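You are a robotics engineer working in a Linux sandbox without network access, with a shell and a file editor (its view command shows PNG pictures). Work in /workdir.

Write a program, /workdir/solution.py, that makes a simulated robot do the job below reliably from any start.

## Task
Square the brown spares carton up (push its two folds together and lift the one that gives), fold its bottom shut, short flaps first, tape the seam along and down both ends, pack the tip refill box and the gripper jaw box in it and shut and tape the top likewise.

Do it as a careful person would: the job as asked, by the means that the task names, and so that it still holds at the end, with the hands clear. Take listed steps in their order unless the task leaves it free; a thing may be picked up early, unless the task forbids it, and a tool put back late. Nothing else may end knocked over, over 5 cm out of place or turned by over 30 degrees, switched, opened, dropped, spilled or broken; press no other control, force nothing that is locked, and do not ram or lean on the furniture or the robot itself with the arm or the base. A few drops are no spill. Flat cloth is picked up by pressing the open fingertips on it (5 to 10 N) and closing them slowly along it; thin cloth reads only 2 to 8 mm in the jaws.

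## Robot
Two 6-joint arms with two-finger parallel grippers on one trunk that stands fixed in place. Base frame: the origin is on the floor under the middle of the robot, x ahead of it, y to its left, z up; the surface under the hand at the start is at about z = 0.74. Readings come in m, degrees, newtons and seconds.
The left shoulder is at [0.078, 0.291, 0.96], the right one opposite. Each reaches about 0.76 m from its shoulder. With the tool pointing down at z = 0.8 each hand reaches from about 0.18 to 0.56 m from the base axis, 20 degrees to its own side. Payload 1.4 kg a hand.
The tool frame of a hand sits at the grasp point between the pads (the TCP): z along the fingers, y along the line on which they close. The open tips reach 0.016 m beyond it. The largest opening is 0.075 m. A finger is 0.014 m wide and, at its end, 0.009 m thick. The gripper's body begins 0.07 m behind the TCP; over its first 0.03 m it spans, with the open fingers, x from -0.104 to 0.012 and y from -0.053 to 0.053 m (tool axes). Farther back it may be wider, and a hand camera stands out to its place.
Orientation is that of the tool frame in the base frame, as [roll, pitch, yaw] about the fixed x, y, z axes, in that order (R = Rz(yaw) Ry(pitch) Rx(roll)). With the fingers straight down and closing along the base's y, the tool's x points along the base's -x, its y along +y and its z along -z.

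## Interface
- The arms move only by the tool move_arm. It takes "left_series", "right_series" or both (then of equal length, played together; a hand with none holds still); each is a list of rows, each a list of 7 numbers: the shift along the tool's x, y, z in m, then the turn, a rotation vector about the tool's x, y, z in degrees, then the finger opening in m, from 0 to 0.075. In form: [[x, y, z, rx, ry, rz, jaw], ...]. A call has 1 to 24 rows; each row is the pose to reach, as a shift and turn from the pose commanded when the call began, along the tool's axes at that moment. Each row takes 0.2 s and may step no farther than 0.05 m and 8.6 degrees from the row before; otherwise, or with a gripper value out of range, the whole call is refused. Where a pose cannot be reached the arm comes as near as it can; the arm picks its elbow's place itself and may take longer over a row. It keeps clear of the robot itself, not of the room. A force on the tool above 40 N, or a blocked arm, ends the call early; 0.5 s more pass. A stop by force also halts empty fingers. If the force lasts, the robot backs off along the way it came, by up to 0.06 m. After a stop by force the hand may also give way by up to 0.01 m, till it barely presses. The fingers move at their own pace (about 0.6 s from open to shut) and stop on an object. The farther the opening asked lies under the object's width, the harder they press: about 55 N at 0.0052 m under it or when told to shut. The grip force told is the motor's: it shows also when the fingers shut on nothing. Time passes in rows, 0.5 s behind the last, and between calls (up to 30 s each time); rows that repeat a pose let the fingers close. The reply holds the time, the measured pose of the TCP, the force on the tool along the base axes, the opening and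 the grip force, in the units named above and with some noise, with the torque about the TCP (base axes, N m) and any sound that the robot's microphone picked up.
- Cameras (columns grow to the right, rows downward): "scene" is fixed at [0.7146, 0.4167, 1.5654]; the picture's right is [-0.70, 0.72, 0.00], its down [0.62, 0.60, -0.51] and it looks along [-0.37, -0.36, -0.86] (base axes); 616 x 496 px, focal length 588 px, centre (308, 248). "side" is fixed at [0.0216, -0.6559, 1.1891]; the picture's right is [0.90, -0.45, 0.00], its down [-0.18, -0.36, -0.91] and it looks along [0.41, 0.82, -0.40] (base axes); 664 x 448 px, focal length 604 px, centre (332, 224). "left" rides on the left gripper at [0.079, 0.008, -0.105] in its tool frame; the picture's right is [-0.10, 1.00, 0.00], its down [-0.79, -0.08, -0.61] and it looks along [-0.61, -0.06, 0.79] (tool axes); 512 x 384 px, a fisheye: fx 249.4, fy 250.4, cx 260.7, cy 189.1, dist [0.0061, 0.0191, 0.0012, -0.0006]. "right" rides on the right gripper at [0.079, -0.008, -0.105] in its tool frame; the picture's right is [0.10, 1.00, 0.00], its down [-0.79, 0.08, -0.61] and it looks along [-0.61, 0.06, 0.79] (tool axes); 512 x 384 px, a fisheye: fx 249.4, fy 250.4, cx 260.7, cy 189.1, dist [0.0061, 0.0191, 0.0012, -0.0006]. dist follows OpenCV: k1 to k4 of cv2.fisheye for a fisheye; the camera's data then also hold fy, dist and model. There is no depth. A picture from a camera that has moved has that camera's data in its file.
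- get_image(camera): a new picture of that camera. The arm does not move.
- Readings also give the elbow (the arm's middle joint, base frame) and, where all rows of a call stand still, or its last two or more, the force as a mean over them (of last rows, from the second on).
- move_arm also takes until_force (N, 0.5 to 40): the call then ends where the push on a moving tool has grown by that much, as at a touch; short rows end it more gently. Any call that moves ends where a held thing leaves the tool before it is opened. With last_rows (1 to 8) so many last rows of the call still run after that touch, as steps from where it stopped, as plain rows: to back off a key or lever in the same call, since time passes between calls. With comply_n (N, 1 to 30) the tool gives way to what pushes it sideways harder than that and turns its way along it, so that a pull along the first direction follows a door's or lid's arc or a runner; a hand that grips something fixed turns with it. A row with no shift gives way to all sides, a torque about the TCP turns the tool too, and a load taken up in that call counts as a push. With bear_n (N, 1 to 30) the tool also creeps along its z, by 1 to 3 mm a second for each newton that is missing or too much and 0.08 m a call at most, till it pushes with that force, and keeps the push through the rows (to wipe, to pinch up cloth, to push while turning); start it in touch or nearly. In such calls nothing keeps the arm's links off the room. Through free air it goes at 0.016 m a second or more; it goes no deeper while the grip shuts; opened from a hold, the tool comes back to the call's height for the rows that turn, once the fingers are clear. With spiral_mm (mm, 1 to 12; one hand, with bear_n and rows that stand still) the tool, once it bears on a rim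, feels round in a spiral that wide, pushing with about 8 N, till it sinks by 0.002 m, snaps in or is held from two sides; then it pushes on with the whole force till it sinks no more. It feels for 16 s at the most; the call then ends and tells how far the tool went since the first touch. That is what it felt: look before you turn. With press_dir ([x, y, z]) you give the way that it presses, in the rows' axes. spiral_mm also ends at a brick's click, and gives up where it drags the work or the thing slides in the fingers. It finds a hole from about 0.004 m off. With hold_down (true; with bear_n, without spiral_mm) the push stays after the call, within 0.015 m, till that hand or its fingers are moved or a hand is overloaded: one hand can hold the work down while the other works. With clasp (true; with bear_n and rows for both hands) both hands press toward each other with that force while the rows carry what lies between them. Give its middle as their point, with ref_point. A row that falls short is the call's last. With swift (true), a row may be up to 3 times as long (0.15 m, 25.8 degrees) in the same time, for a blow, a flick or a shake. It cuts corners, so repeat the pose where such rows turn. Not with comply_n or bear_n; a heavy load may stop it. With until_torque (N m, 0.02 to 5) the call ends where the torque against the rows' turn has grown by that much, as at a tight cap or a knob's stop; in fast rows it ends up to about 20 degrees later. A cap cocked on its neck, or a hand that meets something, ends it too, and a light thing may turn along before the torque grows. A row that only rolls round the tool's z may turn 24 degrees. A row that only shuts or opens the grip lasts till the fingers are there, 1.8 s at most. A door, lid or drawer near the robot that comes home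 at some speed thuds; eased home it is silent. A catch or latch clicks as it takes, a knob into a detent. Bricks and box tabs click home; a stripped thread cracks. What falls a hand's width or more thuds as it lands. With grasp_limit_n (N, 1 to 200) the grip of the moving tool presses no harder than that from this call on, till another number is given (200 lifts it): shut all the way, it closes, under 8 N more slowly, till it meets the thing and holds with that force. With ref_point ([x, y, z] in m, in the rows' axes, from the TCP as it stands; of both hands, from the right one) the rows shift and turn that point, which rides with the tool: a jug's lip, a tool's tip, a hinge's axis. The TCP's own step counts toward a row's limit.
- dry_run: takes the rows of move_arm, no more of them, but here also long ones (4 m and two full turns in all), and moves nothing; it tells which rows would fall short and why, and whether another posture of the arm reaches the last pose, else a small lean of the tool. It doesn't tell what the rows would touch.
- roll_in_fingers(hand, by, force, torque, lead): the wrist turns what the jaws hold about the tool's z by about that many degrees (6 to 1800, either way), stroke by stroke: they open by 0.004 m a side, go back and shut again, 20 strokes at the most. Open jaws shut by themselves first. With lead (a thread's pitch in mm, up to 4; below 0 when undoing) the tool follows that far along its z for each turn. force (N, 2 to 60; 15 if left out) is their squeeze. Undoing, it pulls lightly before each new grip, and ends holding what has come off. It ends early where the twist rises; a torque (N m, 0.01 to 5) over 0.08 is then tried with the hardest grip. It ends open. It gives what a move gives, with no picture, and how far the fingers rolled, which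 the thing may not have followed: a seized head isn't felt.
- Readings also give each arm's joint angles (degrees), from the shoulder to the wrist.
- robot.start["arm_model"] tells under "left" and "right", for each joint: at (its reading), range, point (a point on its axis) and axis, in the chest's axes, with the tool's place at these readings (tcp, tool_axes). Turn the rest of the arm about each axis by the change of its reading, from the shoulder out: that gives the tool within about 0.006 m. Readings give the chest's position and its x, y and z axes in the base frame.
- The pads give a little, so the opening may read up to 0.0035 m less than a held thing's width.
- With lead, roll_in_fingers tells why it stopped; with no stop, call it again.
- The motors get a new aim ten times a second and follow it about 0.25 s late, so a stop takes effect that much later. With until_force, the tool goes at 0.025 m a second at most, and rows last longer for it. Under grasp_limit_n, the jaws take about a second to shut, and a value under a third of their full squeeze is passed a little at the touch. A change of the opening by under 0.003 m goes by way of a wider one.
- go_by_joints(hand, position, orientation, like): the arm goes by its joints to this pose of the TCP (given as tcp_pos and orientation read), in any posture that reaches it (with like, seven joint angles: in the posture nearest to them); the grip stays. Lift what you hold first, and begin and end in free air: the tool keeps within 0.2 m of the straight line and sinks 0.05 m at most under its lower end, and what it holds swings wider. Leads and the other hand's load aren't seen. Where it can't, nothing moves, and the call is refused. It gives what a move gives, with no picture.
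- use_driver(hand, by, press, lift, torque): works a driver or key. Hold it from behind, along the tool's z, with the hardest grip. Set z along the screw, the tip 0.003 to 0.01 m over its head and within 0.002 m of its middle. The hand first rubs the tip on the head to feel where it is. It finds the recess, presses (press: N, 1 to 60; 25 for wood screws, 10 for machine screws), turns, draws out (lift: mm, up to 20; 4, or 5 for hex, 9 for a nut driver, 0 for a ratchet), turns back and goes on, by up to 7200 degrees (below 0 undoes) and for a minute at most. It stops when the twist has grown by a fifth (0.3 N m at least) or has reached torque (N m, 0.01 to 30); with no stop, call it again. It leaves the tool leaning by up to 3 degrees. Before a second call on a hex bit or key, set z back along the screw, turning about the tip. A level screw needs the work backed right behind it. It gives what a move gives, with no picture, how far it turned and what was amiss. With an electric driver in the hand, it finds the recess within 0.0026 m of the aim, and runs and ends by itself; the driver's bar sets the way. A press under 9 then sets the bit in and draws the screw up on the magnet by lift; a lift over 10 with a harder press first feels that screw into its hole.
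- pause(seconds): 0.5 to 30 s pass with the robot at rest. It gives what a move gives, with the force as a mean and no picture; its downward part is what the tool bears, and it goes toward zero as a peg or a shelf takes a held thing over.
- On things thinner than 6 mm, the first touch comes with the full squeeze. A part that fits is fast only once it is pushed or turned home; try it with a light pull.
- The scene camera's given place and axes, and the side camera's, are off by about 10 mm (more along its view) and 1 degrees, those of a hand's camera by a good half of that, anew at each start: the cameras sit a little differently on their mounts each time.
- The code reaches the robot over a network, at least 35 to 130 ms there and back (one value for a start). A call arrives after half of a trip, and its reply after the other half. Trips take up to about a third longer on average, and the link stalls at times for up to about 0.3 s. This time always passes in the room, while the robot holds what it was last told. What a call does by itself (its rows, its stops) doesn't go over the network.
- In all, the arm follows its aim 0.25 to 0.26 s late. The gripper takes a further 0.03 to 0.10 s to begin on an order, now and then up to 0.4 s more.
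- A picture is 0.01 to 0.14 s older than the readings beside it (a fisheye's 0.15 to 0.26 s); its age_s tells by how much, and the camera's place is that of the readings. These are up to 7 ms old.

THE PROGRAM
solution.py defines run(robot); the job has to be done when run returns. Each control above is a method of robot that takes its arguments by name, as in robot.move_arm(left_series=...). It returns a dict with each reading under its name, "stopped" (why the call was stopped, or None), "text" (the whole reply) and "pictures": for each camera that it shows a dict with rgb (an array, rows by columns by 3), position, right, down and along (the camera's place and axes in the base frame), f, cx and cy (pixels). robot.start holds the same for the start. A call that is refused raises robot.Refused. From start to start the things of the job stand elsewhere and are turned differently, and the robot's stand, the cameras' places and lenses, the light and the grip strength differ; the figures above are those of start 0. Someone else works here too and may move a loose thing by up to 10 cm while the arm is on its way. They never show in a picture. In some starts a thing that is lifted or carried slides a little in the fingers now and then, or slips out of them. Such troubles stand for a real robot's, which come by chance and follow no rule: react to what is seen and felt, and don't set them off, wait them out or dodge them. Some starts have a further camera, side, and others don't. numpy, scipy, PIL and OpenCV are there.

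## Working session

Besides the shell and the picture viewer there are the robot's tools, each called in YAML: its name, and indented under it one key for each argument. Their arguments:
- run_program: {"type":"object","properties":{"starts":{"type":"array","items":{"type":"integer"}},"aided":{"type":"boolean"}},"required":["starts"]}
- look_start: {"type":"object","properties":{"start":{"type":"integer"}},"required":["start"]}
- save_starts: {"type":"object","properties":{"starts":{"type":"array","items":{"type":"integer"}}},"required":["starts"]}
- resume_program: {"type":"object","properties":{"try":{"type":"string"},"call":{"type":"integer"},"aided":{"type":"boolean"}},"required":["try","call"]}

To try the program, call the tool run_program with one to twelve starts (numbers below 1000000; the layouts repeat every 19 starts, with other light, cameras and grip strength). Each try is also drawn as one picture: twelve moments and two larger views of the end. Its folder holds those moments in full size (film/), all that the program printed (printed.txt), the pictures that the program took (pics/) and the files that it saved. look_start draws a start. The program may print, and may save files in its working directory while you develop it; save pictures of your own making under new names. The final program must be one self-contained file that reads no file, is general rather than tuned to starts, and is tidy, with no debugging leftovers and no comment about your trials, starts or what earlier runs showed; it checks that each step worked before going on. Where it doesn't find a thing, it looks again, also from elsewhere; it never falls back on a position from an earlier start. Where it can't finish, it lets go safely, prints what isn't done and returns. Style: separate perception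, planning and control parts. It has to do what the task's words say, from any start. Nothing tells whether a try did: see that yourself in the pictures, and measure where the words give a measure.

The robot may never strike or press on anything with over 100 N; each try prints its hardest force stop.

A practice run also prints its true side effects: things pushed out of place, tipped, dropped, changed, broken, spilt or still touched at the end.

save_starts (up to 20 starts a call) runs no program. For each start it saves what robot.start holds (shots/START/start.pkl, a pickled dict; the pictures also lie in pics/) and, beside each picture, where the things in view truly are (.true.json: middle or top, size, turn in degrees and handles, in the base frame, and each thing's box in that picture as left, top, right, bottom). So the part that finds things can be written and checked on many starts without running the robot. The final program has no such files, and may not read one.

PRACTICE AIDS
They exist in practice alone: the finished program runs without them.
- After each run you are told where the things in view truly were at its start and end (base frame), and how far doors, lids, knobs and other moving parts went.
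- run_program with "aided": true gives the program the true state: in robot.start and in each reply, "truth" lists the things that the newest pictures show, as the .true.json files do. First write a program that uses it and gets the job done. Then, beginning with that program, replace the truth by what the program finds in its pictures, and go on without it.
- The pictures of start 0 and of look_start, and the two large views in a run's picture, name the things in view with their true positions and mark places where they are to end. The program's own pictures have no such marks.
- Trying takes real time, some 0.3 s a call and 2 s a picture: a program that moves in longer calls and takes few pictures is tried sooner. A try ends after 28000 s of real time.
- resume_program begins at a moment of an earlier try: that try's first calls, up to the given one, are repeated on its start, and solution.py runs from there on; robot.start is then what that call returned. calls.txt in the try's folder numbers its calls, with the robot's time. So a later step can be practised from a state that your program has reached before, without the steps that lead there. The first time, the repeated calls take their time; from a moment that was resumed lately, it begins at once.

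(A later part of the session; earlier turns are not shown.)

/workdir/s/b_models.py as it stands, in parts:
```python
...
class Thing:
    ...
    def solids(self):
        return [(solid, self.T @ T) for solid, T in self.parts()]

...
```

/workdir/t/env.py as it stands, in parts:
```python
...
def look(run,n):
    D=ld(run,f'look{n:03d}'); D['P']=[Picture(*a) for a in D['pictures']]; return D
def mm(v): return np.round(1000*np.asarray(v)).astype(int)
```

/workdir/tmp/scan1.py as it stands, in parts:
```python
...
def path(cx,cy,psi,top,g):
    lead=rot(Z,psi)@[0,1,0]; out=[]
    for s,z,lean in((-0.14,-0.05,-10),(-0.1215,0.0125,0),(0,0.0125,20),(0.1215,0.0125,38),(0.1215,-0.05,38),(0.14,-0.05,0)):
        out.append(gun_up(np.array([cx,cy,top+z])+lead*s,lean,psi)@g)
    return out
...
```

```bash
cd /workdir; cat s/c_perception.py
```

```text
# ======================================================================================================
# Perception
# ======================================================================================================

# Hue and saturation are the angle and the length of (log R/G, log G/B), with the table taken as a grey of 120.
# The contrast is the mix of red, green and blue that falls at the edge of a patch.
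Colour = namedtuple('Colour', 'hue saturation brightness contrast')
ANY = (-np.inf, np.inf)
COLOURS = {'card': Colour((38, 72), (0.31, 1.1), (28, 999), (1, 0, -1)),
           'tape': Colour((42, 72), (0.62, 1.3), (28, 999), (1, 0, -1)),
           'yellow': Colour((74, 105), (0.2, 9), (28, 999), (1, 0, -1)),
           'blue': Colour((-175, -100), (0.18, 9), (28, 999), (-1, 0, 1)),
           'paper': Colour((0, 110), (0.04, 0.25), (160, 999), (0.5, 0.2, 0)),
           'finger': Colour(ANY, (0, 0.25), (0, 85), (-0.3, -0.3, -0.3))}
VEIL_STEP = 4                               # pixels between the rays that trace what hides a thing


def sample(image, pixels):
    """The image's values at a table of pixel positions."""
    return cv2.remap(image, pixels.astype(np.float32), None, cv2.INTER_LINEAR, borderMode=cv2.BORDER_REPLICATE)


def nearest_solid(solids, origin, rays):
    return np.min([np.full(len(rays), np.inf)] + [solid.entry(T, origin, rays) for solid, T in solids], axis=0)


def nearest_sphere(spheres, origin, rays):
    centres = spheres[:, :3] - origin
    along = rays @ centres.T
    chord = spheres[:, 3] ** 2 - (centres ** 2).sum(axis=1) + along ** 2
    return np.where((chord > 0) & (along > 0), along - np.sqrt(abs(chord)), np.inf).min(axis=1)


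def camera_pose(data):
    return pose(axes(data['along'], np.array(data['right'])), data['position'])


class Picture:
    """A picture with its lens, the camera's pose, how well that is known, and where the robot hides the room."""

    def __init__(self, data, T, slack, robot, gains):
        self.data, self.T, self.slack = data, T, np.repeat(slack, 3)
        self.focal = np.array([data['f'], data.get('fy', data['f'])])
        self.centre = np.array([data['cx'], data['cy']])
        self.fisheye = np.r_[data['dist'][::-1], 1] if 'dist' in data else None
        rgb = cv2.GaussianBlur(data['rgb'].astype(np.float32), (0, 0), 0.7) + 3
        self.size = np.array(rgb.shape[1::-1])
        self.grid = np.stack(np.meshgrid(*(np.arange(0, n + VEIL_STEP, VEIL_STEP) for n in self.size)), axis=-1)
        self.veil = self._trace(robot)
        self.gains = self._table_gains(rgb, gains)
        self.rgb = rgb * self.gains
        red, green, blue = cv2.split(self.rgb)
        self.brightness = np.maximum(red, blue)
        self.saturation, hue = cv2.cartToPolar(np.log(red / green), np.log(green / blue), angleInDegrees=True)
        self.hue, self._masks = wrapped(hue), {}

    def _trace(self, robot):
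        rays, origin = self.rays(self.grid.reshape(-1, 2)), self.T[:3, 3]
        robot = robot[length(robot[:, :3] - origin) > robot[:, 3] + 0.028] * [1, 1, 1, 1.2] + [0, 0, 0, 0.005]
        depth = np.minimum(nearest_sphere(robot, origin, rays), nearest_solid(ROBOT_STAND, origin, rays))
        return cv2.erode(np.minimum(depth, 9).reshape(self.grid.shape[:2]), np.ones((3, 3)))

    def _table_gains(self, rgb, last):
        points = np.array(list(product(np.arange(0.22, 0.56, 0.01), np.arange(-0.5, 0.5, 0.01), [TABLE])))
        colours = sample(rgb, self.project(points)[None])[0][self.sees(points)]
        tints = np.log(colours / colours[:, 1:2])
        grey = colours[(abs(tints).max(axis=1) < 0.2) & (colours[:, 1] > 50)]
        return 120 / np.median(grey, axis=0) if len(grey) > 150 else last

    def project(self, points):
        local = (points - self.T[:3, 3]) @ self.T[:3, :3]
        if self.fisheye is None:
            return local[:, :2] / np.maximum(local[:, 2:], 1e-3) * self.focal + self.centre
        angle = np.minimum(np.arctan2(length(local[:, :2]), local[:, 2]), 1.7)
        radius = angle * np.polyval(self.fisheye, angle ** 2)
        return unit(local[:, :2]) * radius[:, None] * self.focal + self.centre

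    def rays(self, pixels):
        flat = (pixels - self.centre) / self.focal
        if self.fisheye is None:
            return unit(np.c_[flat, np.ones(len(flat))]) @ self.T[:3, :3].T
        angle = radius = length(flat)
        for _ in range(8):
            angle = radius / np.polyval(self.fisheye, angle ** 2)
        return np.c_[unit(flat) * np.sin(angle)[:, None], np.cos(angle)] @ self.T[:3, :3].T

    def sees(self, points, veil=None):
        """Which points lie in the picture and before the veil."""
        pixels = self.project(points)
        inside = ((pixels > 4) & (pixels < self.size - 5)).all(axis=1)
        column, row = np.where(inside, np.round(pixels.T / VEIL_STEP), 0).astype(int)
        return inside & ((self.veil if veil is None else veil)[row, column] > length(points - self.T[:3, 3]))

    def mask(self, colour):
        if colour not in self._masks:
            measures = zip((self.hue, self.saturation, self.brightness), COLOURS[colour])
            self._masks[colour] = np.float32(np.all([(low <= m) & (m < high) for m, (low, high) in measures], axis=0))
        return self._masks[colour]

    def evidence(self, colour):
        """An image that is 1 on patches of a colour, with the labels on them, and -1 on bare grey."""
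        patches = self.mask(colour).astype(np.uint8)
        if colour == 'paper':
            patches = cv2.morphologyEx(patches, cv2.MORPH_CLOSE, np.ones((15, 15)))
        elif colour != 'card':
            joined = cv2.dilate(cv2.medianBlur(patches, 3), np.ones((7, 7)))
            for outline in cv2.findContours(joined, cv2.RETR_EXTERNAL, cv2.CHAIN_APPROX_SIMPLE)[0]:
                cv2.fillConvexPoly(joined, cv2.convexHull(outline), 1)
            patches = cv2.erode(joined, np.ones((7, 7)))
        return np.float32(np.where(patches, 1, np.where((self.saturation < 0.13) & (self.brightness < 165), -1, -0.1)))


def marks_of(thing):
    """The points along all edges of a thing."""
    return np.vstack([apply(T, solid.marks) for solid, T in thing.solids()])


def blends(colour, background):
    """Whether an edge of this colour can't be trusted against that background."""
    return background in (None, colour) or (colour in ('card', 'paper') and background != 'blue')


def outline(picture, thing, others):
    """The marks of a thing that the picture should show against a background of another colour.

    Gives their numbers, the directions that lead out of the thing at them, and their colours.
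    """
    origin, solids = picture.T[:3, 3], thing.solids()
    numbers, points, outward, colours, first = [], [], [], [], 0
    for solid, T in solids:
        facing = solid.normals @ apply(inv(T), origin) > solid.offsets
        rim = np.flatnonzero((facing[solid.mark_faces].sum(axis=1) == 1) & (solid.colour is not None))
        points.append(apply(T, solid.marks[rim]))
        out = unit(np.cross(points[-1] - origin, solid.mark_directions[rim] @ T[:3, :3].T))
        bulge = solid.normals[solid.mark_faces[rim]].sum(axis=1) @ T[:3, :3].T
        outward.append(out * np.sign((out * bulge).sum(axis=1))[:, None])
        numbers.append(first + rim)
        colours += [solid.colour] * len(rim)
        first += len(solid.marks)
    numbers, points, outward, colours = *map(np.concatenate, (numbers, points, outward)), np.array(colours)
    distance = length(points - origin)
    pixel = outward * (distance / picture.focal[0])[:, None]
    inner, near, outer = (unit(points + k * pixel - origin) for k in (-3, 0.2, 4))
    around = [solid for other in others for solid in other.solids()]
    free = picture.sees(points) & (nearest_solid(around, origin, inner) > distance)
    for solid, T in solids + around:
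        met = np.minimum(solid.entry(T, origin, near), solid.entry(T, origin, outer))
        blending = np.isin(colours, [colour for colour in COLOURS if blends(colour, solid.colour)])
        free &= np.where(blending, met == np.inf, met > distance - 0.004)
    return numbers[free], outward[free], colours[free]


def find_edges(picture, points, outward, colours, window):
    """Looks across an outline for where its colour ends.

    Gives how many pixels farther out that is (nan if it isn't found), and the pixels that a point's shift
    along each axis is worth.
    """
    pixels = picture.project(points)
    slopes = np.stack([picture.project(points + 1e-5 * axis) - pixels for axis in (X, Y, Z)], axis=2) / 1e-5
    along = np.einsum('nij,nj->ni', slopes, np.cross(outward, points - picture.T[:3, 3]))
    across = unit(np.c_[-along[:, 1], along[:, 0]])
    worth = np.einsum('ni,nij->nj', across, slopes)
    sign = np.sign((worth * outward).sum(axis=1))[:, None]
    steps = np.arange(-window - 3.5, window + 3.6, 0.5)
    lines = pixels[:, None] + (sign * across)[:, None] * steps[None, :, None]
    fall, own = np.zeros(lines.shape[:2]), np.zeros(lines.shape[:2], bool)
    for colour in set(colours):
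        rows = colours == colour
        contrast = sample(picture.rgb, lines[rows]) @ COLOURS[colour].contrast
        fall[rows] = np.roll(contrast, 2, axis=1) - np.roll(contrast, -2, axis=1)
        own[rows] = sample(picture.mask(colour), lines[rows]) > 0.5
    peak = (fall >= np.roll(fall, 1, axis=1)) & (fall > np.roll(fall, -1, axis=1)) & (fall > 7)
    peak &= (np.roll(own, 2, axis=1) | np.roll(own, 5, axis=1)) & ~np.roll(own, -6, axis=1)
    peak &= (abs(steps) <= window) & ((lines > 3) & (lines < picture.size - 4)).all(axis=2)
    best = np.where(peak, fall / (1 + (2 * steps / window) ** 2), 0).argmax(axis=1).clip(1, len(steps) - 2)
    rows = np.arange(len(points))
    before, at, after = (fall[rows, best + k] for k in (-1, 0, 1))
    fine = 0.25 * (before - after) / np.minimum(before - 2 * at + after, -1e-6)
    return np.where(peak[rows, best], steps[best] + fine, np.nan), sign * worth


def camera_effects(picture, points, worth):
    """By how many pixels each point crosses its edge as the camera shifts or turns by its slack."""
    R, levers = picture.T[:3, :3], points - picture.T[:3, 3]
    return -np.c_[worth @ R, np.radians(np.cross(levers, worth) @ R)] * picture.slack


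def robust_step(effects, misses, scales, state):
    """The step that takes up most of the misses, heedless of wild ones, while it keeps the state near zero."""
    step = np.zeros(len(state))
    for relax in (4, 2, 1, 1, 1):
        weights = 1 / ((relax * scales) ** 2 + (misses - effects @ step) ** 2)
        information = effects.T @ (weights[:, None] * effects)
        step = np.linalg.solve(information + np.eye(len(state)), effects.T @ (weights * misses) - state)
    return step, information


Fit = namedtuple('Fit', 'things cameras found expected scatter information')


def fit(pictures, things, freedoms, others=(), reach=0.025):
    """Lays the outlines of things on their edges in the pictures.

    freedoms gives for each thing the names of what may change, with how far each is thought to be off.
    The pose of each camera gives way too, as far as its slack allows.
    """
    pictures = [copy.copy(picture) for picture in pictures]
    spreads = np.concatenate([list(free.values()) for free in freedoms] + [p.slack for p in pictures])
    starts = np.cumsum([0] + [len(free) for free in freedoms] + [6] * len(pictures))
    guesses, cameras, state = things, [p.T for p in pictures], np.zeros(len(spreads))
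    for span in (reach, reach, reach / 2, reach / 4, 0, 0):
        rows, misses, owners, scales = [], [], [], []
        expected = np.zeros(len(things))
        for i, (thing, free) in enumerate(zip(things, freedoms)):
            marks = marks_of(thing)
            motions = [(marks_of(thing.nudged({name: 1e-3 * far})) - marks) / 1e-3 for name, far in free.items()]
            for j, picture in enumerate(pictures, len(things)):
                numbers, outward, colours = outline(picture, thing, [*others, *things[:i], *things[i + 1:]])
                if len(numbers) < 4:
                    continue
                distance = np.median(length(marks[numbers] - picture.T[:3, 3]))
                window = int(np.clip(span * picture.focal[0] / distance, 3, 45))
                miss, worth = find_edges(picture, marks[numbers], outward, colours, window)
                row = np.zeros((len(numbers), len(state)))
                for k, motion in enumerate(motions):
                    row[:, starts[i] + k] = (worth * motion[numbers]).sum(axis=1)
                row[:, starts[j]:starts[j + 1]] = camera_effects(picture, marks[numbers], worth)
                seen = np.isfinite(miss)
                expected[i] += len(miss)
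                rows.append(row[seen])
                misses.append(miss[seen])
                owners.append(np.full(seen.sum(), i))
                scales.append(np.full(seen.sum(), max(0.7, window / 5)))
        if not rows:
            return Fit(guesses, cameras, expected, expected, np.inf, np.zeros((len(state),) * 2))
        rows, misses, owners, scales = map(np.concatenate, (rows, misses, owners, scales))
        step, information = robust_step(rows, misses, scales, state)
        state = state + step
        changes = np.split(state * spreads, starts[1:-1])
        things = [guess.nudged(dict(zip(free, change))) for guess, free, change in zip(guesses, freedoms, changes)]
        for picture, T, change in zip(pictures, cameras, changes[len(things):]):
            picture.T = T @ twist(change)
    found = np.bincount(owners[abs(misses - rows @ step) < 1.5], minlength=len(things))
    scatter = length(spreads[:2] * np.sqrt(np.diag(np.linalg.inv(information + np.eye(len(state))))[:2]))
    return Fit(things, [p.T for p in pictures], found, expected, scatter, information / np.outer(spreads, spreads))


def search(pictures, thing, others, region, yaws, count=3):
    """Tries a resting thing at all places of a region, turned by each yaw; gives where it covers its colours best."""
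    cell, border = 0.005, 64
    xs, ys = (np.arange(low - border * cell, high + border * cell, cell) for low, high in region)
    floor = np.stack(np.meshgrid(xs, ys, indexing='ij'), axis=-1).reshape(-1, 2)
    points, colours = [], []
    for solid, T in thing.solids():
        if solid.colour:
            middle = solid.corners.mean(axis=0)
            for share, every in ((0.92, 3), (0.55, 6)):
                points.append(apply(T, middle + share * (solid.marks[::every] - middle)))
                colours += [solid.colour] * len(points[-1])
    points = np.vstack(points) - thing.T[:3, 3] * [1, 1, 0]
    storey = 0.01 if np.ptp(points[:, 2]) < 0.08 else 0.025
    layers = list(zip(colours, TABLE + storey * np.round((points[:, 2] - TABLE) / storey)))
    maps = {layer: np.zeros((len(xs), len(ys)), np.float32) for layer in layers}
    around = [solid for other in others for solid in other.solids()]
    for picture in pictures:
        hidden = nearest_solid(around, picture.T[:3, 3], picture.rays(picture.grid.reshape(-1, 2)))
        veil = np.minimum(picture.veil, hidden.reshape(picture.veil.shape))
        evidence = {colour: np.where(cv2.resize(hidden.reshape(veil.shape), picture.size) < 9, 0, 1).astype(np.float32)
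                    * picture.evidence(colour) for colour in set(colours)}
        for (colour, height), layer in maps.items():
            spots = np.c_[floor, np.full(len(floor), height)]
            values = sample(evidence[colour], picture.project(spots).reshape(*layer.shape, 2))
            layer += values * picture.sees(spots, veil).reshape(layer.shape)
    scores = np.zeros((len(yaws), len(xs) - 2 * border, len(ys) - 2 * border), np.float32)
    for score, yaw in zip(scores, yaws):
        for layer, (i, j) in zip(layers, border + np.round((points @ rot(Z, yaw).T)[:, :2] / cell).astype(int)):
            score += maps[layer][i:i + score.shape[0], j:j + score.shape[1]]
    places = []
    while len(places) < count and scores.max() > 0.15 * len(points):
        k, i, j = np.unravel_index(scores.argmax(), scores.shape)
        places.append(thing.at(pose(rot(Z, yaws[k]) @ thing.T[:3, :3], [xs[i + border], ys[j + border], 0])))
        scores[abs(wrapped(yaws - yaws[k], thing.period)) < 20, max(i - 5, 0):i + 6, max(j - 5, 0):j + 6] = 0
    return places


def locate(pictures, guesses, others, region=None, turn=180):
    """Finds a thing in the pictures, at one of the guessed poses or else anywhere in a region.

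    Gives the thing as it fits best and a verdict: 'seen', 'hidden' if the pictures can't tell, or 'lost'.
    """
    def merit(result):
        return 2 * result.found[0] - result.expected[0]

    def share(result):
        return result.found[0] / max(result.expected[0], 1)

    results = [fit(pictures, [guess], [guess.freedoms()], others) for guess in guesses]
    if region is not None and (share(max(results, key=merit)) < 0.75 or max(results, key=merit).found[0] < 25):
        for guess in guesses:
            yaws = np.arange(-min(turn, guess.period / 2), min(turn, guess.period / 2), 6.0)
            results += [fit(pictures, [place], [place.freedoms()], others)
                        for place in search(pictures, guess, others, region, yaws)]
    best = max(results, key=merit)
    if best.found[0] >= 25 and share(best) >= 0.6 and best.scatter < max(0.009, 2 * min(p.slack[0] for p in pictures)):
        return best.things[0], 'seen'
    return guesses[0], 'lost' if results[0].expected[0] >= 25 and share(results[0]) < 0.6 else 'hidden'


Sighting = namedtuple('Sighting', 'camera q T information')
JOINT_SCATTER = np.array([0.15, 0.2, 0.2, 0.4, 0.4, 0.5])
SCENE_SLACK = (0.012, 1.1)


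def sight(picture, carton, others, camera, q=None):
    """Where a camera stands relative to the carton, going by its picture alone; None if that shows too little."""
    result = fit([picture], [carton], [{}], others, reach=0.04)
    if result.found[0] < max(40, 0.7 * result.expected[0]):
        return None
    return Sighting(camera, q, inv(carton.T) @ result.cameras[0], result.information)


# Stretches of an open finger's outline as its own camera sees them, and the side on which the finger ends.
FINGER_EDGES = [((-0.0268, 0.0406, 0.0055), (-0.0434, 0.0406, -0.0205), -Y),
                ((0.0015, 0.0453, 0.0095), (0.0035, 0.0469, -0.0085), Y),
                ((0.0045, 0.0497, -0.0185), (0.0065, 0.0574, -0.0425), Y)]


def sight_fingers(picture, hand):
    """Where a hand's camera sits on the tool, going by the open fingers in a picture whose pose is the mount."""
    points, outward = [], []
    for (start, end, side), mirror in product(FINGER_EDGES, ([1, 1, 1], [1, -1, 1])):
        points.append(np.linspace(start, end, 10) * mirror)
        out = unit(np.cross(points[-1] - picture.T[:3, 3], points[-1][-1] - points[-1][0]))
        outward.append(out * np.sign(out @ (side * mirror))[:, None])
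    points, outward, mount, state = np.vstack(points), np.vstack(outward), picture.T, np.zeros(6)
    for window in (16, 10, 5, 3, 3):
        misses, worth = find_edges(picture, points, outward, np.full(len(points), 'finger'), window)
        seen = np.isfinite(misses)
        effects = camera_effects(picture, points, worth)[seen]
        step, information = robust_step(effects, misses[seen], max(0.7, window / 5), state)
        state = state + step
        picture.T = mount @ twist(state * picture.slack)
    if (abs(misses[seen]) < 1).sum() < 0.7 * len(points):
        return None
    return Sighting(hand, None, picture.T, information / np.outer(picture.slack, picture.slack))


def calibrate(kinematics, mounts, sightings, carton):
    """Finds the errors of the joint readings and the cameras' mounts from sightings of the carton and the fingers.

    Gives the offsets of each arm's joints, the true mount of each camera, and the carton where it truly lies.
    """
    spreads = np.r_[0.05, 0.05, 5, np.repeat(SCENE_SLACK, 3), np.tile([1.5] * 6 + [0.006] * 3 + [0.5] * 3, 2)]
    weights = []
    for seen in sightings:
        scatter = np.linalg.inv(seen.information + np.diag(np.repeat([0.1, 20.0], 3) ** -2))
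        scatter += np.diag(np.repeat([0.0008, 0.1], 3) ** 2)
        if seen.q is not None:
            T = kinematics[seen.camera].forward(seen.q) @ mounts[seen.camera]
            effects = np.array([untwist(inv(T) @ kinematics[seen.camera].forward(seen.q + step) @ mounts[seen.camera])
                                for step in np.diag(JOINT_SCATTER)])
            scatter += effects.T @ effects
        weights.append(np.linalg.cholesky(np.linalg.inv(scatter)).T)

    def unpack(state):
        place, scene, left, left_mount, right, right_mount = np.split(state * spreads, [3, 9, 15, 21, 27])
        errors = {'scene': scene, 'left': left_mount, 'right': right_mount}
        return ({'left': left, 'right': right}, {camera: T @ twist(errors[camera]) for camera, T in mounts.items()},
                pose(rot(Z, place[2]) @ carton.T[:3, :3], carton.T[:3, 3] + [*place[:2], 0]))

    def misses(state):
        offsets, cameras, place = unpack(state)
        out = [state]
        for seen, weight in zip(sightings, weights):
            T = cameras[seen.camera]
            if seen.q is not None:
                T = inv(place) @ kinematics[seen.camera].forward(seen.q + offsets[seen.camera]) @ T
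            elif seen.camera == 'scene':
                T = inv(place) @ T
            miss = weight @ untwist(inv(seen.T) @ T)
            out.append(miss / (1 + miss @ miss / 25) ** 0.25)
        return np.concatenate(out)

    offsets, cameras, place = unpack(least_squares(misses, np.zeros(len(spreads)), ftol=1e-4).x)
    return offsets, cameras, carton.at(place)


class Cameras:
    """Takes pictures, each with the best knowledge of where its camera stands."""

    def __init__(self, robot, arms):
        self.robot, self.arms = robot, arms
        self.mounts, self.gains = {}, dict.fromkeys(('scene', *HANDS), np.ones(3, np.float32))
        self.slack = {'scene': SCENE_SLACK, **dict.fromkeys(HANDS, (0.012, 2.5))}

    def take(self, name, slack=None):
        data = self.robot.get_image(camera=name)['pictures'][name]
        arm = self.arms.get(name)
        T = self.mounts.setdefault(name, inv(arm.reading) @ camera_pose(data) if arm else camera_pose(data))
        robot = np.vstack([each.kinematics.spheres(each.q, each.width) for each in self.arms.values()])
        picture = Picture(data, arm.T @ T if arm else T, slack or self.slack[name], robot, self.gains[name])
        self.gains[name] = picture.gains
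        return picture

    def sight_fingers(self, hand, pictures):
        """In the median of many pictures the room blurs away and the fingers stay."""
        data = {**pictures[0].data, 'rgb': np.median([p.data['rgb'] * p.gains for p in pictures], axis=0)}
        nothing = np.array([[0, 0, -9, 0]])
        return sight_fingers(Picture(data, self.mounts[hand], (0.007, 0.5), nothing, np.ones(3, np.float32)), hand)

    def adopt(self, mounts, sighted):
        self.mounts = mounts
        self.slack.update({name: (0.0015, 0.12) if name == 'scene' else (0.002, 0.5) for name in sighted})
```

```bash
cd /workdir; ls runs | tail -15; cat lg.sh; W=170 ./lg.sh 049_start2 all | grep -n "push_folds" | head -40; cat exp9_pop.py | head -70; cat exp10.py
```

```text
039_start1
040_start1
041_start1
042_start1
043_start1
044_start1
045_start1
046_start1
047_start1
047_start4
048_start1
049_start2
049_start4
049_start6
049_start9
#!/bin/bash
# lg.sh RUNGLOB [all]  : looks and events; with 'all' also the moves
for d in /workdir/runs/$1*; do echo "== $d"; if [ "$2" = all ]; then cat $d/log.txt; else grep -v '^\[[0-9]* [0-9]*s\]    ' $d/log.txt; fi; done | cut -c1-${W:-210}
68:[100 198s]    approach:1616<push_folds:1678<square_up:1640 l e[-2  1 -1] w0 F[ 0 -1  0]
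69:[101 201s]    approach:1616<push_folds:1678<square_up:1640 r e[-3  2 -2] w0 F[0 0 1]
70:[102 202s]    approach:1617<push_folds:1678<square_up:1640 l e[-2  1  0] w0 F[-2  0  0] r e[-1  1  0] w0 F[-2  0  0]
71:[103 203s]    approach:1617<push_folds:1678<square_up:1640 l e[ 0 -1  0] w0 F[-2 -1  1]
72:[104 204s]    approach:1617<push_folds:1678<square_up:1640 r e[ 2 -1  0] w0 F[-2  0  0]
73:[107 204s] L12 confirm:1456<approach:1618<push_folds:1678 carton seen 268/287 s1.8 0s [358   5 746] y-90 up0.0 w2 0,0,0,0 0,0,0,0 err [-5  0  0] 0.0
74:[108 206s]    push_folds:1682<square_up:1640 l e[-4  0 -2] w0 F[0 0 1] r e[1 1 0] w0 F[0 0 0]
75:[109 207s]    push_folds:1683<square_up:1640 l e[-3  1 -3] w0 F[0 2 8] r e[-3 -2 -3] w0 F[ 1 -3  7]
76:[110 208s]    push_folds:1685<square_up:1640 l e[-1  2  0] w0 F[-1  9  4] r e[-2 10  1] w0 F[ 0 -6  2]
77:[111 210s]    push_folds:1688<square_up:1640 l e[-1 -1  0] w0 F[-2  8  5] r e[-2  3  4] w0 F[ 0 -6 -1]
78:[112 210s]    push_folds:1688<square_up:1640 l e[-1 -1  0] w0 F[-3 10  6] r e[-1  4  6] w0 F[ 0 -9  0]
79:[113 211s]    push_folds:1688<square_up:1640 l e[-1 -2  0] w0 F[-2 12  7] r e[-1  5  7] w0 F[  0 -12   0]
80:[114 212s]    push_folds:1688<square_up:1640 l e[-1 -3  0] w0 F[-1 14  7] r e[0 6 8] w0 F[ -1 -14   0]
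81:[115 213s]    push_folds:1688<square_up:1640 l e[-1 -5  1] w0 F[-2 18 11] r e[ 0 11 10] w0 F[  1 -19   2]
82:[116 215s]    push_folds:1704<square_up:1640 l e[-2  0  1] w0 F[1 3 5] r e[0 6 4] w0 F[ 0 -4  0]
83:[117 216s]    push_folds:1704<square_up:1640 l e[-2  1  3] w0 F[0 5 8] r e[-1 -3 -2] w0 F[ 0 -3  0]
84:[118 218s]    push_folds:1704<square_up:1640 l e[-2  3  6] w0 F[-3  5  8] r e[-2 -8 -3] w0 F[-2 -4  2]
85:[119 219s]    push_folds:1705<square_up:1640 r e[-3 -8 -2] w0 F[-1 -4  5]
86:[120 221s]    push_folds:1706<square_up:1640 l e[ 3  0 -3] w0 F[ 0  0 -1]
87:[121 224s]    push_folds:1707<square_up:1640 r e[ -3  -7 -15] w0 F[-2 -2  1]
88:[123 231s]    push_folds:1709<square_up:1640 r e[ -8  -6 -14] w0 F[2 1 0]
89:[124 233s]    push_folds:1710<square_up:1640 r e[-2 -1 -2] w0 F[0 1 0]
90:[125 238s]    view:1435<find:1445<push_folds:1711 l e[-4  1  2] w0 F[1 1 1]
91:[126 242s]    view:1435<find:1445<push_folds:1711 r e[-1 -4  0] w0 F[ 0 -1 -2]
92:[129 242s] L13 find:1446<push_folds:1711<square_up:1640 carton seen 324/344 s1.9 4s [366 106 776] y-88 up0.0 w27 0,0,0,0 0,0,0,0 err [0 4 0] 130.0 true w27 1,0,0,0 1,0,0,
95:[131 253s]    approach:1616<push_folds:1678<square_up:1640 l e[0 1 8] w0 F[1 1 8]
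96:[132 256s]    approach:1616<push_folds:1678<square_up:1640 r e[-3  1 -2] w0 F[1 0 0]
97:[133 258s]    approach:1617<push_folds:1678<square_up:1640 l e[0 0 7] w0 F[-1  0 14] r e[-3  0  2] w0 F[-2  0  1]
98:[134 258s]    approach:1617<push_folds:1678<square_up:1640 l e[0 0 7] w0 F[-1  2 16] r e[0 0 0] w0 F[-2 -1  0]
99:[135 259s]    approach:1617<push_folds:1678<square_up:1640 l e[0 0 6] w0 F[-1  2 20]
100:[138 259s] L14 confirm:1456<approach:1618<push_folds:1678 carton seen 157/166 s1.9 1s [363 102 775] y-89 up0.0 w26 0,0,0,0 0,0,0,0 err [-3  0  0] 130.0 true w27 1,0,0,0 1
101:[139 262s]    push_folds:1695<square_up:1640 l e[-3 -8  7] w0 F[ 2 -2 12] r e[ 2 -1  0] w0 F[-2 -1  1]
102:[140 264s]    push_folds:1704<square_up:1640 l e[-6 -8  5] w0 F[-2  0  9] r e[4 7 6] w0 F[ 0 -4  1]
103:[141 266s]    push_folds:1704<square_up:1640 l e[ -3 -10  13] w0 F[-4 -1  9] r e[1 2 5] w0 F[-2 -3  0]
104:[142 267s]    push_folds:1704<square_up:1640 l e[-2 -2 17] w0 F[-6  0 14] r e[ 1 -6 -1] w0 F[-3 -4  3]
105:[143 268s]    push_folds:1705<square_up:1640 r e[ 1 -9 -1] w0 F[-1 -5  5]
106:[144 270s]    push_folds:1706<square_up:1640 l e[ 2  4 -2] w0 F[-2  0  0]
107:[145 273s]    push_folds:1707<square_up:1640 r e[1 2 7] w0 F[-3 -4  6]
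108:[147 280s]    push_folds:1709<square_up:1640 r e[ -5  -5 -19] w0 F[1 2 1]
109:[148 282s]    push_folds:1710<square_up:1640 r e[-3 -1 -4] w0 F[ 0  0 -1]
RESUME='021_start1'
def drag(d):
    C=see(d,'start',None); A=flat_frame(C); B=pose(rot(Z,-90),[0.34,0.13,TABLE])
    both=lambda A,z,N:(W(H(A,15,1,-0.03,z),-N*Z,0),W(H(A,15,-1,0.17,z),-N*Z,0))
    d.go(*both(A,0.1,0)); d.go(*both(A,0.03,0)); d.go(*both(A,0.012,0),speed=0.05); d.go(*both(A,0.012,6),speed=0.05); d.show()
    d.go(*both(B,0.012,6),speed=0.05); d.show(); d.go(*both(B,0.06,0))
def run(robot):
    d=setup(robot); L,R=d.arm['left'],d.arm['right']
    C=see(d,'dragged'); A=flat_frame(C); u=A[:3,0]
    l=lambda du,z,t=13:H(A,t,1,du,z); r=lambda du,z,t=29:H(A,t,-1,du,z)
    d.go([l(-0.118,0.06),l(-0.118,0.02)],[r(0.258,0.06),r(0.258,0.02)])
    d.go(W(l(-0.115,0.004),-3*Z),W(r(0.255,0.009),-3*Z),speed=0.04)
    zl=(L.T-l(0,0))[2,3]; zr=(R.T-r(0,0))[2,3]; print('touch',zl.round(4),zr.round(4))
    where=lambda:((L.T-l(0,0))[:3,3]@u,(R.T-r(0,0))[:3,3]@u)
    d.go(W(l(-0.105,zl),-2*Z+7*u),W(r(0.245,zr),-2*Z-7*u),speed=0.02)
    ul,ur=where(); print('meet',ul.round(4),ur.round(4),(R.T-r(0,0))[2,3].round(4),true_carton(d.last).wall)
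    for N,z in((7,0.03),(10,0.03),(13,0.03),(16,0.03),(20,0.03),(24,0.03)):
        d.go(W(l(ul,zl),N*u-(2+N*z/0.35)*Z),W(r(ur-z*z/0.7,zr+z),-N*u+(N*z/0.35+0.5 if z else -1)*Z),speed=0.04)
        a,b=where(); C=true_carton(d.last); print(N,z,round(b-a,4),C.wall,C.T[2,0].round(2))
        if b-a<0.335: break
    d.show(); C=see(d,'popped')
    if C.wall<10: return
    def arc(deg,slide,tl,Fl,Fr,out=0):
        t=np.radians(deg); return W(l(ul+slide-out,zl+out,tl),Fl),W(r(ur-0.14*(1-np.cos(t))+slide,zr-0.005+0.14*np.sin(t)),Fr)
    d.go(*arc(45,0,20,3*u-2*Z,-3*u),speed=0.06); see(d,'45',None)
    d.go(*arc(65,0.04,35,3*u-2*Z,-3*u-Z),speed=0.06); see(d,'65',None)
    d.go(*arc(85,0.08,40,2*u-2*Z,-2*u-3*Z),speed=0.06); d.show(); see(d,'85','side')
    d.go(*arc(85,0.08,40,0*Z,-2*u-4*Z,0.0),speed=0.06); d.go(left=l(ul-0.04,0.08,40)); see(d,'alone',None)
    for deg in(100,115,130,138,115,90):
        d.go(right=arc(deg,0.08,40,0*Z,-1*u-3*Z)[1],speed=0.05); d.show('right'); see(d,deg,None)
    d.go(right=shift(R.aim,0.03*u+0.04*Z),speed=0.04); see(d,'free','side'); d.pause(5); see(d,'5s')
RESUME='022_start1'
def run(robot):
    d=setup(robot); L,R=d.arm['left'],d.arm['right']
    C=see(d,'popped',None); A=flat_frame(C); u=A[:3,0]
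    l=lambda du,z,t=13:H(A,t,1,du,z); r=lambda du,z,t=29:H(A,t,-1,du,z)
    ul=(L.T-l(0,0))[:3,3]@u; zl=(L.T-l(0,0))[2,3]; print(ul,zl,(R.T-r(0,0))[:3,3]@A[:3,:3])
    def arc(deg,tl,Fl,Fr,out=0):
        t=np.radians(deg); return W(l(ul-out,zl+out,tl),Fl),W(r(0.105+0.14*np.cos(t),0.003+0.14*np.sin(t)),Fr)
    d.go(*arc(45,15,3*u-2*Z,-5*u),speed=0.06); see(d,'45',None)
    d.go(*arc(65,25,2*u-2*Z,-3*u-Z),speed=0.06); see(d,'65',None)
    d.go(*arc(85,38,2*u-2*Z,-2*u-3*Z),speed=0.06); d.show(); see(d,'85','side')
    d.go(right=arc(88,40,0*Z,-2*u-5*Z)[1],speed=0.06); d.go(left=[l(ul-0.02,0.02,38),l(ul-0.12,0.08,38)]); see(d,'alone',None)
    for deg in(100,115,130,138,115,90):
        d.go(right=arc(deg,40,0*Z,-1*u-4*Z)[1],speed=0.05); d.show('right'); see(d,deg,None)
    d.go(right=shift(R.aim,0.03*u+0.04*Z),speed=0.04); see(d,'free','side'); d.pause(5); see(d,'5s')
```

```bash
cd /workdir; ls runs/049_start2 | head -50; ls runs/049_start2/film runs/049_start2/pics 2>/dev/null | head -30; for s in 4 9 6; do W=150 ./lg.sh 049_start$s all | grep "push_folds" | sed -n '5,30p' | sed 's/<square_up:1640//; s/push_folds://'; echo; done
```

```text
calib.pkl
calls.txt
film.png
log.txt
look001.pkl
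look002.pkl
look003.pkl
look004.pkl
look005.pkl
look006.pkl
look007.pkl
look008.pkl
look009.pkl
look010.pkl
look011.pkl
look012.pkl
look013.pkl
look014.pkl
look015.pkl
look016.pkl
look017.pkl
printed.txt
solution.py
state0000.pkl
state0003.pkl
state0008.pkl
state0054.pkl
state0055.pkl
state0066.pkl
state0083.pkl
state0099.pkl
state0129.pkl
state0153.pkl
state0177.pkl
[139 232s]    approach:1617<1678 l e[ 0  0 -1] w0 F[ 2  0 -1] r e[5 1 1] w0 F[ 0  0 -1]
[142 232s] L16 confirm:1456<approach:1618<1678 carton seen 227/246 s2.0 1s [356   1 746] y-85 up0.0 w2 0,0,0,0 0,0,0,0 err [-4  2  0] 0.1
[143 234s]    1682 l e[-3  1 -2] w0 F[0 0 0] r e[0 2 1] w0 F[0 0 1]
[144 235s]    1683 l e[-3  4 -2] w0 F[1 1 9] r e[-3  1 -5] w0 F[ 2 -2  6]
[145 236s]    1685 l e[-1  5  0] w0 F[-3  9  5] r e[-5 13  1] w0 F[ 2 -5  3]
[146 238s]    1688 l e[-1 -1  1] w0 F[-2  3  4] r e[-8  2  2] w0 F[ 1 -8 -1]
[147 239s]    1688 l e[-1 -1  1] w0 F[-1  7  5] r e[-9  3  3] w0 F[  1 -10   0]
[148 240s]    1688 l e[ 0 -2  1] w0 F[-2  9  6] r e[-9  5  4] w0 F[  2 -12   0]
[149 241s]    1688 l e[ 0 -3  1] w0 F[-3 11  7] r e[-10   7   4] w0 F[  1 -13   1]
[150 242s]    1688 l e[ 0 -4  1] w0 F[-3 15  7] r e[-10  10   8] w0 F[  2 -17   2]
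[151 244s]    1704 l e[-1  3  1] w0 F[0 4 5] r e[-5  9  5] w0 F[ 0 -3  0]
[152 245s]    1704 l e[-1  4  3] w0 F[-1  3  9] r e[-4 -1 -2] w0 F[ 0 -3  0]
[153 247s]    1704 l e[-1  5  6] w0 F[-1  7 11] r e[-3 -6 -4] w0 F[-2 -3  2]
[154 248s]    1705 r e[-4 -7 -3] w0 F[ 0 -4  5]
[155 250s]    1706 l e[ 5  2 -2] w0 F[ 0  1 -2]
[156 253s]    1707 r e[ -4  -6 -14] w0 F[-2  0  1]
[158 260s]    1709 r e[ -5  -4 -14] w0 F[1 1 0]
[159 262s]    1710 r e[-2  1 -1] w0 F[ 0  0 -1]
[160 267s]    view:1435<find:1445<1711 l e[-3  2  0] w0 F[ 2 -1  1]
[161 270s]    view:1435<find:1445<1711 r e[ 3 -2  3] w0 F[0 0 2]
[164 270s] L17 find:1446<1711 carton seen 238/282 s2.3 3s [356 112 776] y-82 up0.0 w28 0,0,0,0 0,0,0,0 err [2 4 0] 129.4 tru
[166 281s]    approach:1616<1678 l e[-3  1 -1] w0 F[0 0 0]
[167 285s]    approach:1616<1678 r e[ 3  0 -1] w0 F[-2  0  0]
[168 285s]    approach:1617<1678 l e[-2  0  0] w0 F[-2  0  0] r e[ 3  2 -1] w0 F[2 1 0]
[169 286s]    approach:1617<1678 l e[-2 -1  0] w0 F[1 0 0] r e[-3 -1 -2] w0 F[3 0 0]
[170 287s]    approach:1617<1678 r e[-5 -3 -2] w0 F[ 0 -1 -1]

[126 217s]    approach:1617<1678 l e[ 0  0 -1] w0 F[ 2  0 -1] r e[-5  0  1] w0 F[0 0 1]
[129 217s] L14 confirm:1456<approach:1618<1678 carton seen 269/289 s1.8 0s [360   3 746] y-84 up0.0 w2 0,0,0,0 0,0,0,0 err [-4  0  0] 0.4
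[130 219s]    1682 l e[-3  1 -4] w0 F[0 0 0] r e[-3  0  0] w0 F[0 0 1]
[131 220s]    1683 l e[-3  4 -4] w0 F[0 1 9] r e[-1 -1 -2] w0 F[ 0 -3  5]
[132 221s]    1685 l e[-2  9  0] w0 F[-3 10  9] r e[-6 15  1] w0 F[ 2 -5  2]
[133 223s]    1688 l e[-2 -1  0] w0 F[-1  5  6] r e[-10   2   1] w0 F[ 1 -8 -1]
[134 224s]    1688 l e[-1 -2  1] w0 F[-1  7  5] r e[-10   3   3] w0 F[  1 -10  -1]
[135 224s]    1688 l e[-1 -2  0] w0 F[-1 10  7] r e[-11   5   4] w0 F[  1 -12   0]
[136 225s]    1688 l e[-1 -3  1] w0 F[-2 12  9] r e[-12   8   5] w0 F[  2 -13   0]
[137 226s]    1688 l e[ 0 -4  1] w0 F[-2 15  9] r e[-12  10   9] w0 F[  2 -16   3]
[138 228s]    1704 l e[-2  1  0] w0 F[0 3 5] r e[-4  8  3] w0 F[ 1 -3  0]
[139 230s]    1704 l e[-2  2  2] w0 F[0 5 8] r e[-3 -2 -3] w0 F[ 0 -4  0]
[140 231s]    1704 l e[-3  4  5] w0 F[-1  6 10] r e[ 0 -5 -2] w0 F[-1 -3  4]
[141 232s]    1705 r e[-1 -7 -1] w0 F[-2 -5  6]
[142 234s]    1706 l e[ 5  2 -4] w0 F[0 1 0]
[143 237s]    1707 r e[ -2  -7 -14] w0 F[-2 -2  0]
[145 244s]    1709 r e[ -6  -5 -13] w0 F[1 1 0]
[146 246s]    1710 r e[-2  0 -2] w0 F[-1  0 -2]
[147 251s]    view:1435<find:1445<1711 l e[-4  2  1] w0 F[1 0 1]
[148 254s]    view:1435<find:1445<1711 r e[-1 -5 -1] w0 F[1 1 1]
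[151 254s] L15 find:1446<1711 carton seen 380/392 s1.9 4s [352  97 775] y-86 up0.0 w26 0,0,0,0 0,0,0,0 err [0 4 0] 130.7 tru
[153 266s]    approach:1616<1678 l e[-4  2 -4] w0 F[0 1 0]
[154 269s]    approach:1616<1678 r e[-1  1 -3] w0 F[0 1 0]
[155 270s]    approach:1617<1678 l e[-1  1 -2] w0 F[ 0 -1 -1] r e[-1  1 -1] w0 F[-1  0 -1]
[156 271s]    approach:1617<1678 l e[-1  0  1] w0 F[ 0  1 -1]
[157 272s]    approach:1617<1678 r e[0 1 1] w0 F[0 0 0]

[131 233s]    approach:1617<1678 l e[0 0 0] w0 F[ 3 -1 -1] r e[-3 -1 -2] w0 F[-1 -1 -1]
[134 233s] L17 confirm:1456<approach:1618<1678 carton seen 222/237 s2.2 1s [344   3 746] y-92 up0.0 w2 0,0,0,0 0,0,0,0 err [-4  0  0] 0.0
[135 235s]    1682 l e[-4  3 -1] w0 F[-1  0  1] r e[ 0 -2 -1] w0 F[1 0 2]
[136 236s]    1683 l e[-2  7 -2] w0 F[-1  1 10] r e[-3 -5 -2] w0 F[ 1 -4  9]
[137 237s]    1685 l e[-1 16  0] w0 F[ 0 11 13] r e[ -3 -14   0] w0 F[ -1 -16  16]
[138 239s]    1688 l e[  0 -17   1] w0 F[0 0 0] r e[ 0 18  9] w0 F[0 1 0]
[139 242s]    1704 l e[ -3 -16   1] w0 F[-1 -2  3] r e[ 0 16  8] w0 F[ 0  0 -1]
[140 243s]    1704 l e[ -3 -15   3] w0 F[ 0 -1  3] r e[-1  7  0] w0 F[ 0  0 -1]
[141 245s]    1704 l e[  0 -11   5] w0 F[-1 -2  3] r e[-3  1 -6] w0 F[-2 -1  0]
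[142 246s]    1705 r e[ -6  -5 -13] w0 F[-2 -1  0]
[143 248s]    1706 l e[1 2 0] w0 F[-1 -2  1]
[144 251s]    1707 r e[ -4  -8 -15] w0 F[-2 -3  1]
[146 258s]    1709 r e[ -8  -6 -13] w0 F[ 2  1 -1]
[147 260s]    1710 r e[-2 -2 -2] w0 F[-1  0 -1]
[148 265s]    view:1435<find:1445<1711 l e[-3  2  1] w0 F[0 0 0]
[149 268s]    view:1435<find:1445<1711 r e[-3 -1  0] w0 F[2 0 2]
[152 268s] L18 find:1446<1711 carton seen 283/286 s2.6 3s [345   6 746] y-93 up0.0 w2 0,0,0,0 0,0,0,0 err [-1 -1  0] 0.7
[154 279s]    approach:1616<1678 l e[-2  3 -3] w0 F[0 1 1]
[155 283s]    approach:1616<1678 r e[-1 -1 -4] w0 F[0 1 1]
[156 284s]    approach:1617<1678 l e[-4  1 -1] w0 F[ 0  0 -1] r e[-1  0  0] w0 F[0 1 0]
[157 284s]    approach:1617<1678 l e[ 0 -1  1] w0 F[0 0 0]
[158 285s]    approach:1617<1678 r e[0 0 0] w0 F[ 2  0 -2]
[161 285s] L19 confirm:1456<approach:1618<1678 carton seen 215/230 s2.2 0s [340   6 746] y-93 up0.0 w2 0,0,0,0 0,0,0,0 err [-5 -1  0] 0.5
[162 287s]    1682 l e[-6  0 -3] w0 F[-1  0  1] r e[-3 -1 -2] w0 F[1 1 1]
[163 288s]    1683 l e[-5  1 -2] w0 F[0 2 8] r e[-4 -3 -2] w0 F[ 0 -4  6]
[164 289s]    1685 l e[-3  1  0] w0 F[ 0 10  5] r e[-3  5  0] w0 F[ 0 -9 10]
```

```bash
cd /workdir; cat t/env.py; export OMP_NUM_THREADS=1; python3 - <<'E'
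import sys; sys.path.insert(0,'t')
from env import *
d=look('049_start2',13)
for k,v in d['truth'].items(): print(k,v)
t=d['thing']
for (s,T) in t.solids(): print(mm(T[:3,3]))
E
```

```text
import sys,glob,pickle,time,json,os; sys.path.insert(0,'/workdir')
for f in sorted(glob.glob('/workdir/s/[a-z]_*.py')): exec(compile(open(f).read(),f,'exec'))
from util import load,truth,sheet
from PIL import Image
np.set_printoptions(precision=1,suppress=True,linewidth=190)
S0=load(0); K={h:Kinematics(S0['arm_model'][h],np.array(S0['chest position'])) for h in HANDS}
def robot_spheres(r): return np.vstack([K[h].spheres(np.array(r[h+'_joint angles'])[JOINTS],r[h+'_grip_width']) for h in HANDS])
def overlay(p,rgb,things,scale=1,all=False):
    im=cv2.resize(rgb,None,fx=scale,fy=scale,interpolation=cv2.INTER_CUBIC)
    for t in things:
        n,o,c=outline(p,t,[x for x in things if x is not t]); M=marks_of(t)
        if all:
            for q in p.project(M): cv2.circle(im,tuple(np.round((q+.5)*scale-.5).astype(int)),0,(0,255,255),-1)
        if len(n)<1: continue
        m,_=find_edges(p,M[n],o,c,3)
        for q,k in zip(p.project(M[n]),m): cv2.circle(im,tuple(np.round((q+.5)*scale-.5).astype(int)),1,(0,255,0) if abs(k)<1.5 else (255,0,0),-1)
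    return im
def true_things(t):
    out={}
    if 'brown spares carton' in t:
        c=t['brown spares carton']; yaw=c['yaw']; yaw=wrapped(yaw+90,180)-90
        if 'brown spares carton right wall' in t: d=np.subtract(t['brown spares carton right wall']['centre'],c['centre']); yaw=np.degrees(np.arctan2(d[1],d[0]))
        out['carton']=Carton().at(level(c['centre'],yaw)@pose(p=[0.07,0,0])@LYING)
    for n,s,c in(('tip refill box',(0.135,0.052,0.042),'yellow'),('gripper jaw box',(0.125,0.05,0.036),'blue')):
        if n in t: out[n]=Box(n,s,c).at(level(t[n]['centre'],t[n]['yaw']))
    if 'blue tape gun' in t: g=t['blue tape gun']; out['tape gun']=tape_gun().at(level(g['centre'],g['yaw']+82)@pose(p=[-0.031,-0.147,0]))
    if 'leaflet' in t: out['leaflet']=leaflet().at(level(t['leaflet']['centre'],t['leaflet']['yaw']))
    return out

G1=np.ones(3,np.float32)
def err(a,b): d=a.T[:3,3]-b.T[:3,3]; return f"{1000*d[0]:.0f},{1000*d[1]:.0f},{wrapped(yaw_of(a.T)-yaw_of(b.T),a.period):.0f}"
class Loader(pickle.Unpickler):
    def persistent_load(s,n): return globals().get(n)
def ld(run,name): return Loader(open(glob.glob(f'/workdir/runs/{run}*/{name}.pkl')[0],'rb')).load()
def look(run,n):
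    D=ld(run,f'look{n:03d}'); D['P']=[Picture(*a) for a in D['pictures']]; return D
def mm(v): return np.round(1000*np.asarray(v)).astype(int)
c {'name': 'brown spares carton', 'centre': [0.371, 0.17, 0.742], 'size': [0.21, 0.101, 0.004], 'yaw': -87.0, 'tilt': 0, 'foot_top_z': [0.74, 0.743], 'n': 129}
tip refill box {'name': 'tip refill box', 'centre': [0.422, 0.344, 0.761], 'size': [0.135, 0.052, 0.042], 'yaw': 12.0, 'tilt': 0, 'foot_top_z': [0.74, 0.782], 'n': 129}
c inside {'name': 'brown spares carton inside', 'top': [0.327, 0.168, 0.813], 'size': [0.198, 0.128], 'yaw': -87.0, 'n': 129}
gripper jaw box {'name': 'gripper jaw box', 'centre': [0.536, -0.48, 0.758], 'size': [0.125, 0.05, 0.036], 'yaw': -148.0, 'tilt': 0, 'foot_top_z': [0.74, 0.776], 'n': 129}
blue tape gun {'name': 'blue tape gun', 'centre': [0.33, -0.479, 0.769], 'size': [0.307, 0.125, 0.058], 'yaw': -82.0, 'tilt': 0, 'foot_top_z': [0.74, 0.798], 'handles': [[0.3, -0.389, 0.769]], 'n': 110}
c right bottom flap {'name': 'brown spares carton right bottom flap', 'centre': [0.297, -0.002, 0.774], 'handles': [[0.269, 0.016, 0.764]], 'moves': 'turns', 'axis': [-0.04, 0.89, -0.45], 'pivot': [0.333, 0.0, 0.774], 'now': 0.1, 'shut_open': [90.0, 0.0], 'n': 129}
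c back bottom flap {'name': 'brown spares carton back bottom flap', 'centre': [0.291, 0.041, 0.809], 'handles': [[0.266, 0.006, 0.809]], 'moves': 'turns', 'axis': [0.05, -1.0, 0.0], 'pivot': [0.327, 0.043, 0.809], 'now': 0.0, 'shut_open': [90.0, 0.0], 'n': 129}
c right wall {'name': 'brown spares carton right wall', 'centre': [0.38, 0.002, 0.774], 'moves': 'turns', 'axis': [-1.0, -0.05, 0.0], 'pivot': [0.376, 0.065, 0.743], 'now': 27.0, 'shut_open': [90.0, 0.0], 'n': 129}
c back wall {'name': 'brown spares carton back wall', 'centre': [0.377, 0.046, 0.809], 'moves': 'turns', 'axis': [-1.0, -0.05, 0.0], 'pivot': [0.383, -0.059, 0.807], 'now': 153.0, 'shut_open': [90.0, 0.0], 'n': 129}
plunger {'name': 'plunger', 'centre': [0.51, 0.766, 0.778], 'size': [0.016, 0.016, 0.067], 'yaw': -90.0, 'tilt': 0, 'foot_top_z': [0.745, 0.812], 'n': 3}
c right top flap {'name': 'brown spares carton right top flap', 'centre': [0.462, 0.006, 0.774], 'handles': [[0.489, 0.008, 0.774]], 'moves': 'turns', 'axis': [0.04, -0.89, 0.45], 'pivot': [0.426, 0.004, 0.774], 'now': 0.0, 'shut_open': [90.0, 0.0], 'n': 129}
drive bar {'name': 'drive bar', 'centre': [0.335, 0.825, 0.761], 'size': [0.132, 0.022, 0.01], 'yaw': -90.0, 'tilt': 0, 'foot_top_z': [0.756, 0.766], 'n': 3}
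c left wall {'name': 'brown spares carton left wall', 'centre': [0.369, 0.213, 0.777], 'moves': 'turns', 'axis': [-1.0, -0.05, 0.0], 'pivot': [0.372, 0.15, 0.808], 'now': 27.0, 'shut_open': [90.0, 0.0], 'n': 129}
c left top flap {'name': 'brown spares carton left top flap', 'centre': [0.451, 0.218, 0.777], 'handles': [[0.479, 0.219, 0.777]], 'moves': 'turns', 'axis': [-0.04, 0.89, -0.45], 'pivot': [0.416, 0.216, 0.777], 'now': 0.0, 'shut_open': [90.0, 0.0], 'n': 129}
c left bottom flap {'name': 'brown spares carton left bottom flap', 'centre': [0.287, 0.209, 0.777], 'handles': [[0.26, 0.188, 0.787]], 'moves': 'turns', 'axis': [0.04, -0.89, 0.45], 'pivot': [0.322, 0.211, 0.777], 'now': 0.0, 'shut_open': [90.0, 0.0], 'n': 129}
c front top flap {'name': 'brown spares carton front top flap', 'centre': [0.457, 0.174, 0.742], 'handles': [[0.485, 0.176, 0.742]], 'moves': 'turns', 'axis': [0.05, -1.0, 0.0], 'pivot': [0.422, 0.173, 0.742], 'now': 0.6, 'shut_open': [90.0, 0.0], 'n': 129}
c front bottom flap {'name': 'brown spares carton front bottom flap', 'centre': [0.285, 0.166, 0.742], 'handles': [[0.256, 0.198, 0.743]], 'moves': 'turns', 'axis': [-0.05, 1.0, 0.0], 'pivot': [0.321, 0.167, 0.742], 'now': 1.0, 'shut_open': [90.0, 0.0], 'n': 129}
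c back top flap {'name': 'brown spares carton back top flap', 'centre': [0.464, 0.05, 0.809], 'handles': [[0.491, 0.051, 0.809]], 'moves': 'turns', 'axis': [-0.05, 1.0, 0.0], 'pivot': [0.428, 0.048, 0.809], 'now': 0.0, 'shut_open': [90.0, 0.0], 'n': 129}
leaflet {'name': 'leaflet', 'centre': [0.714, -0.12, 0.873], 'size': [0.42, 0.193, 0.265], 'yaw': -90.0, 'tilt': 0, 'foot_top_z': [0.74, 1.005], 'n': 129}
[365 169 742]
[278 166 742]
[451 171 742]
[368  44 810]
[282  42 810]
[454  46 810]
[363 212 778]
[281 210 778]
[446 214 778]
[369   0 774]
[287  -2 774]
[451   3 774]
```

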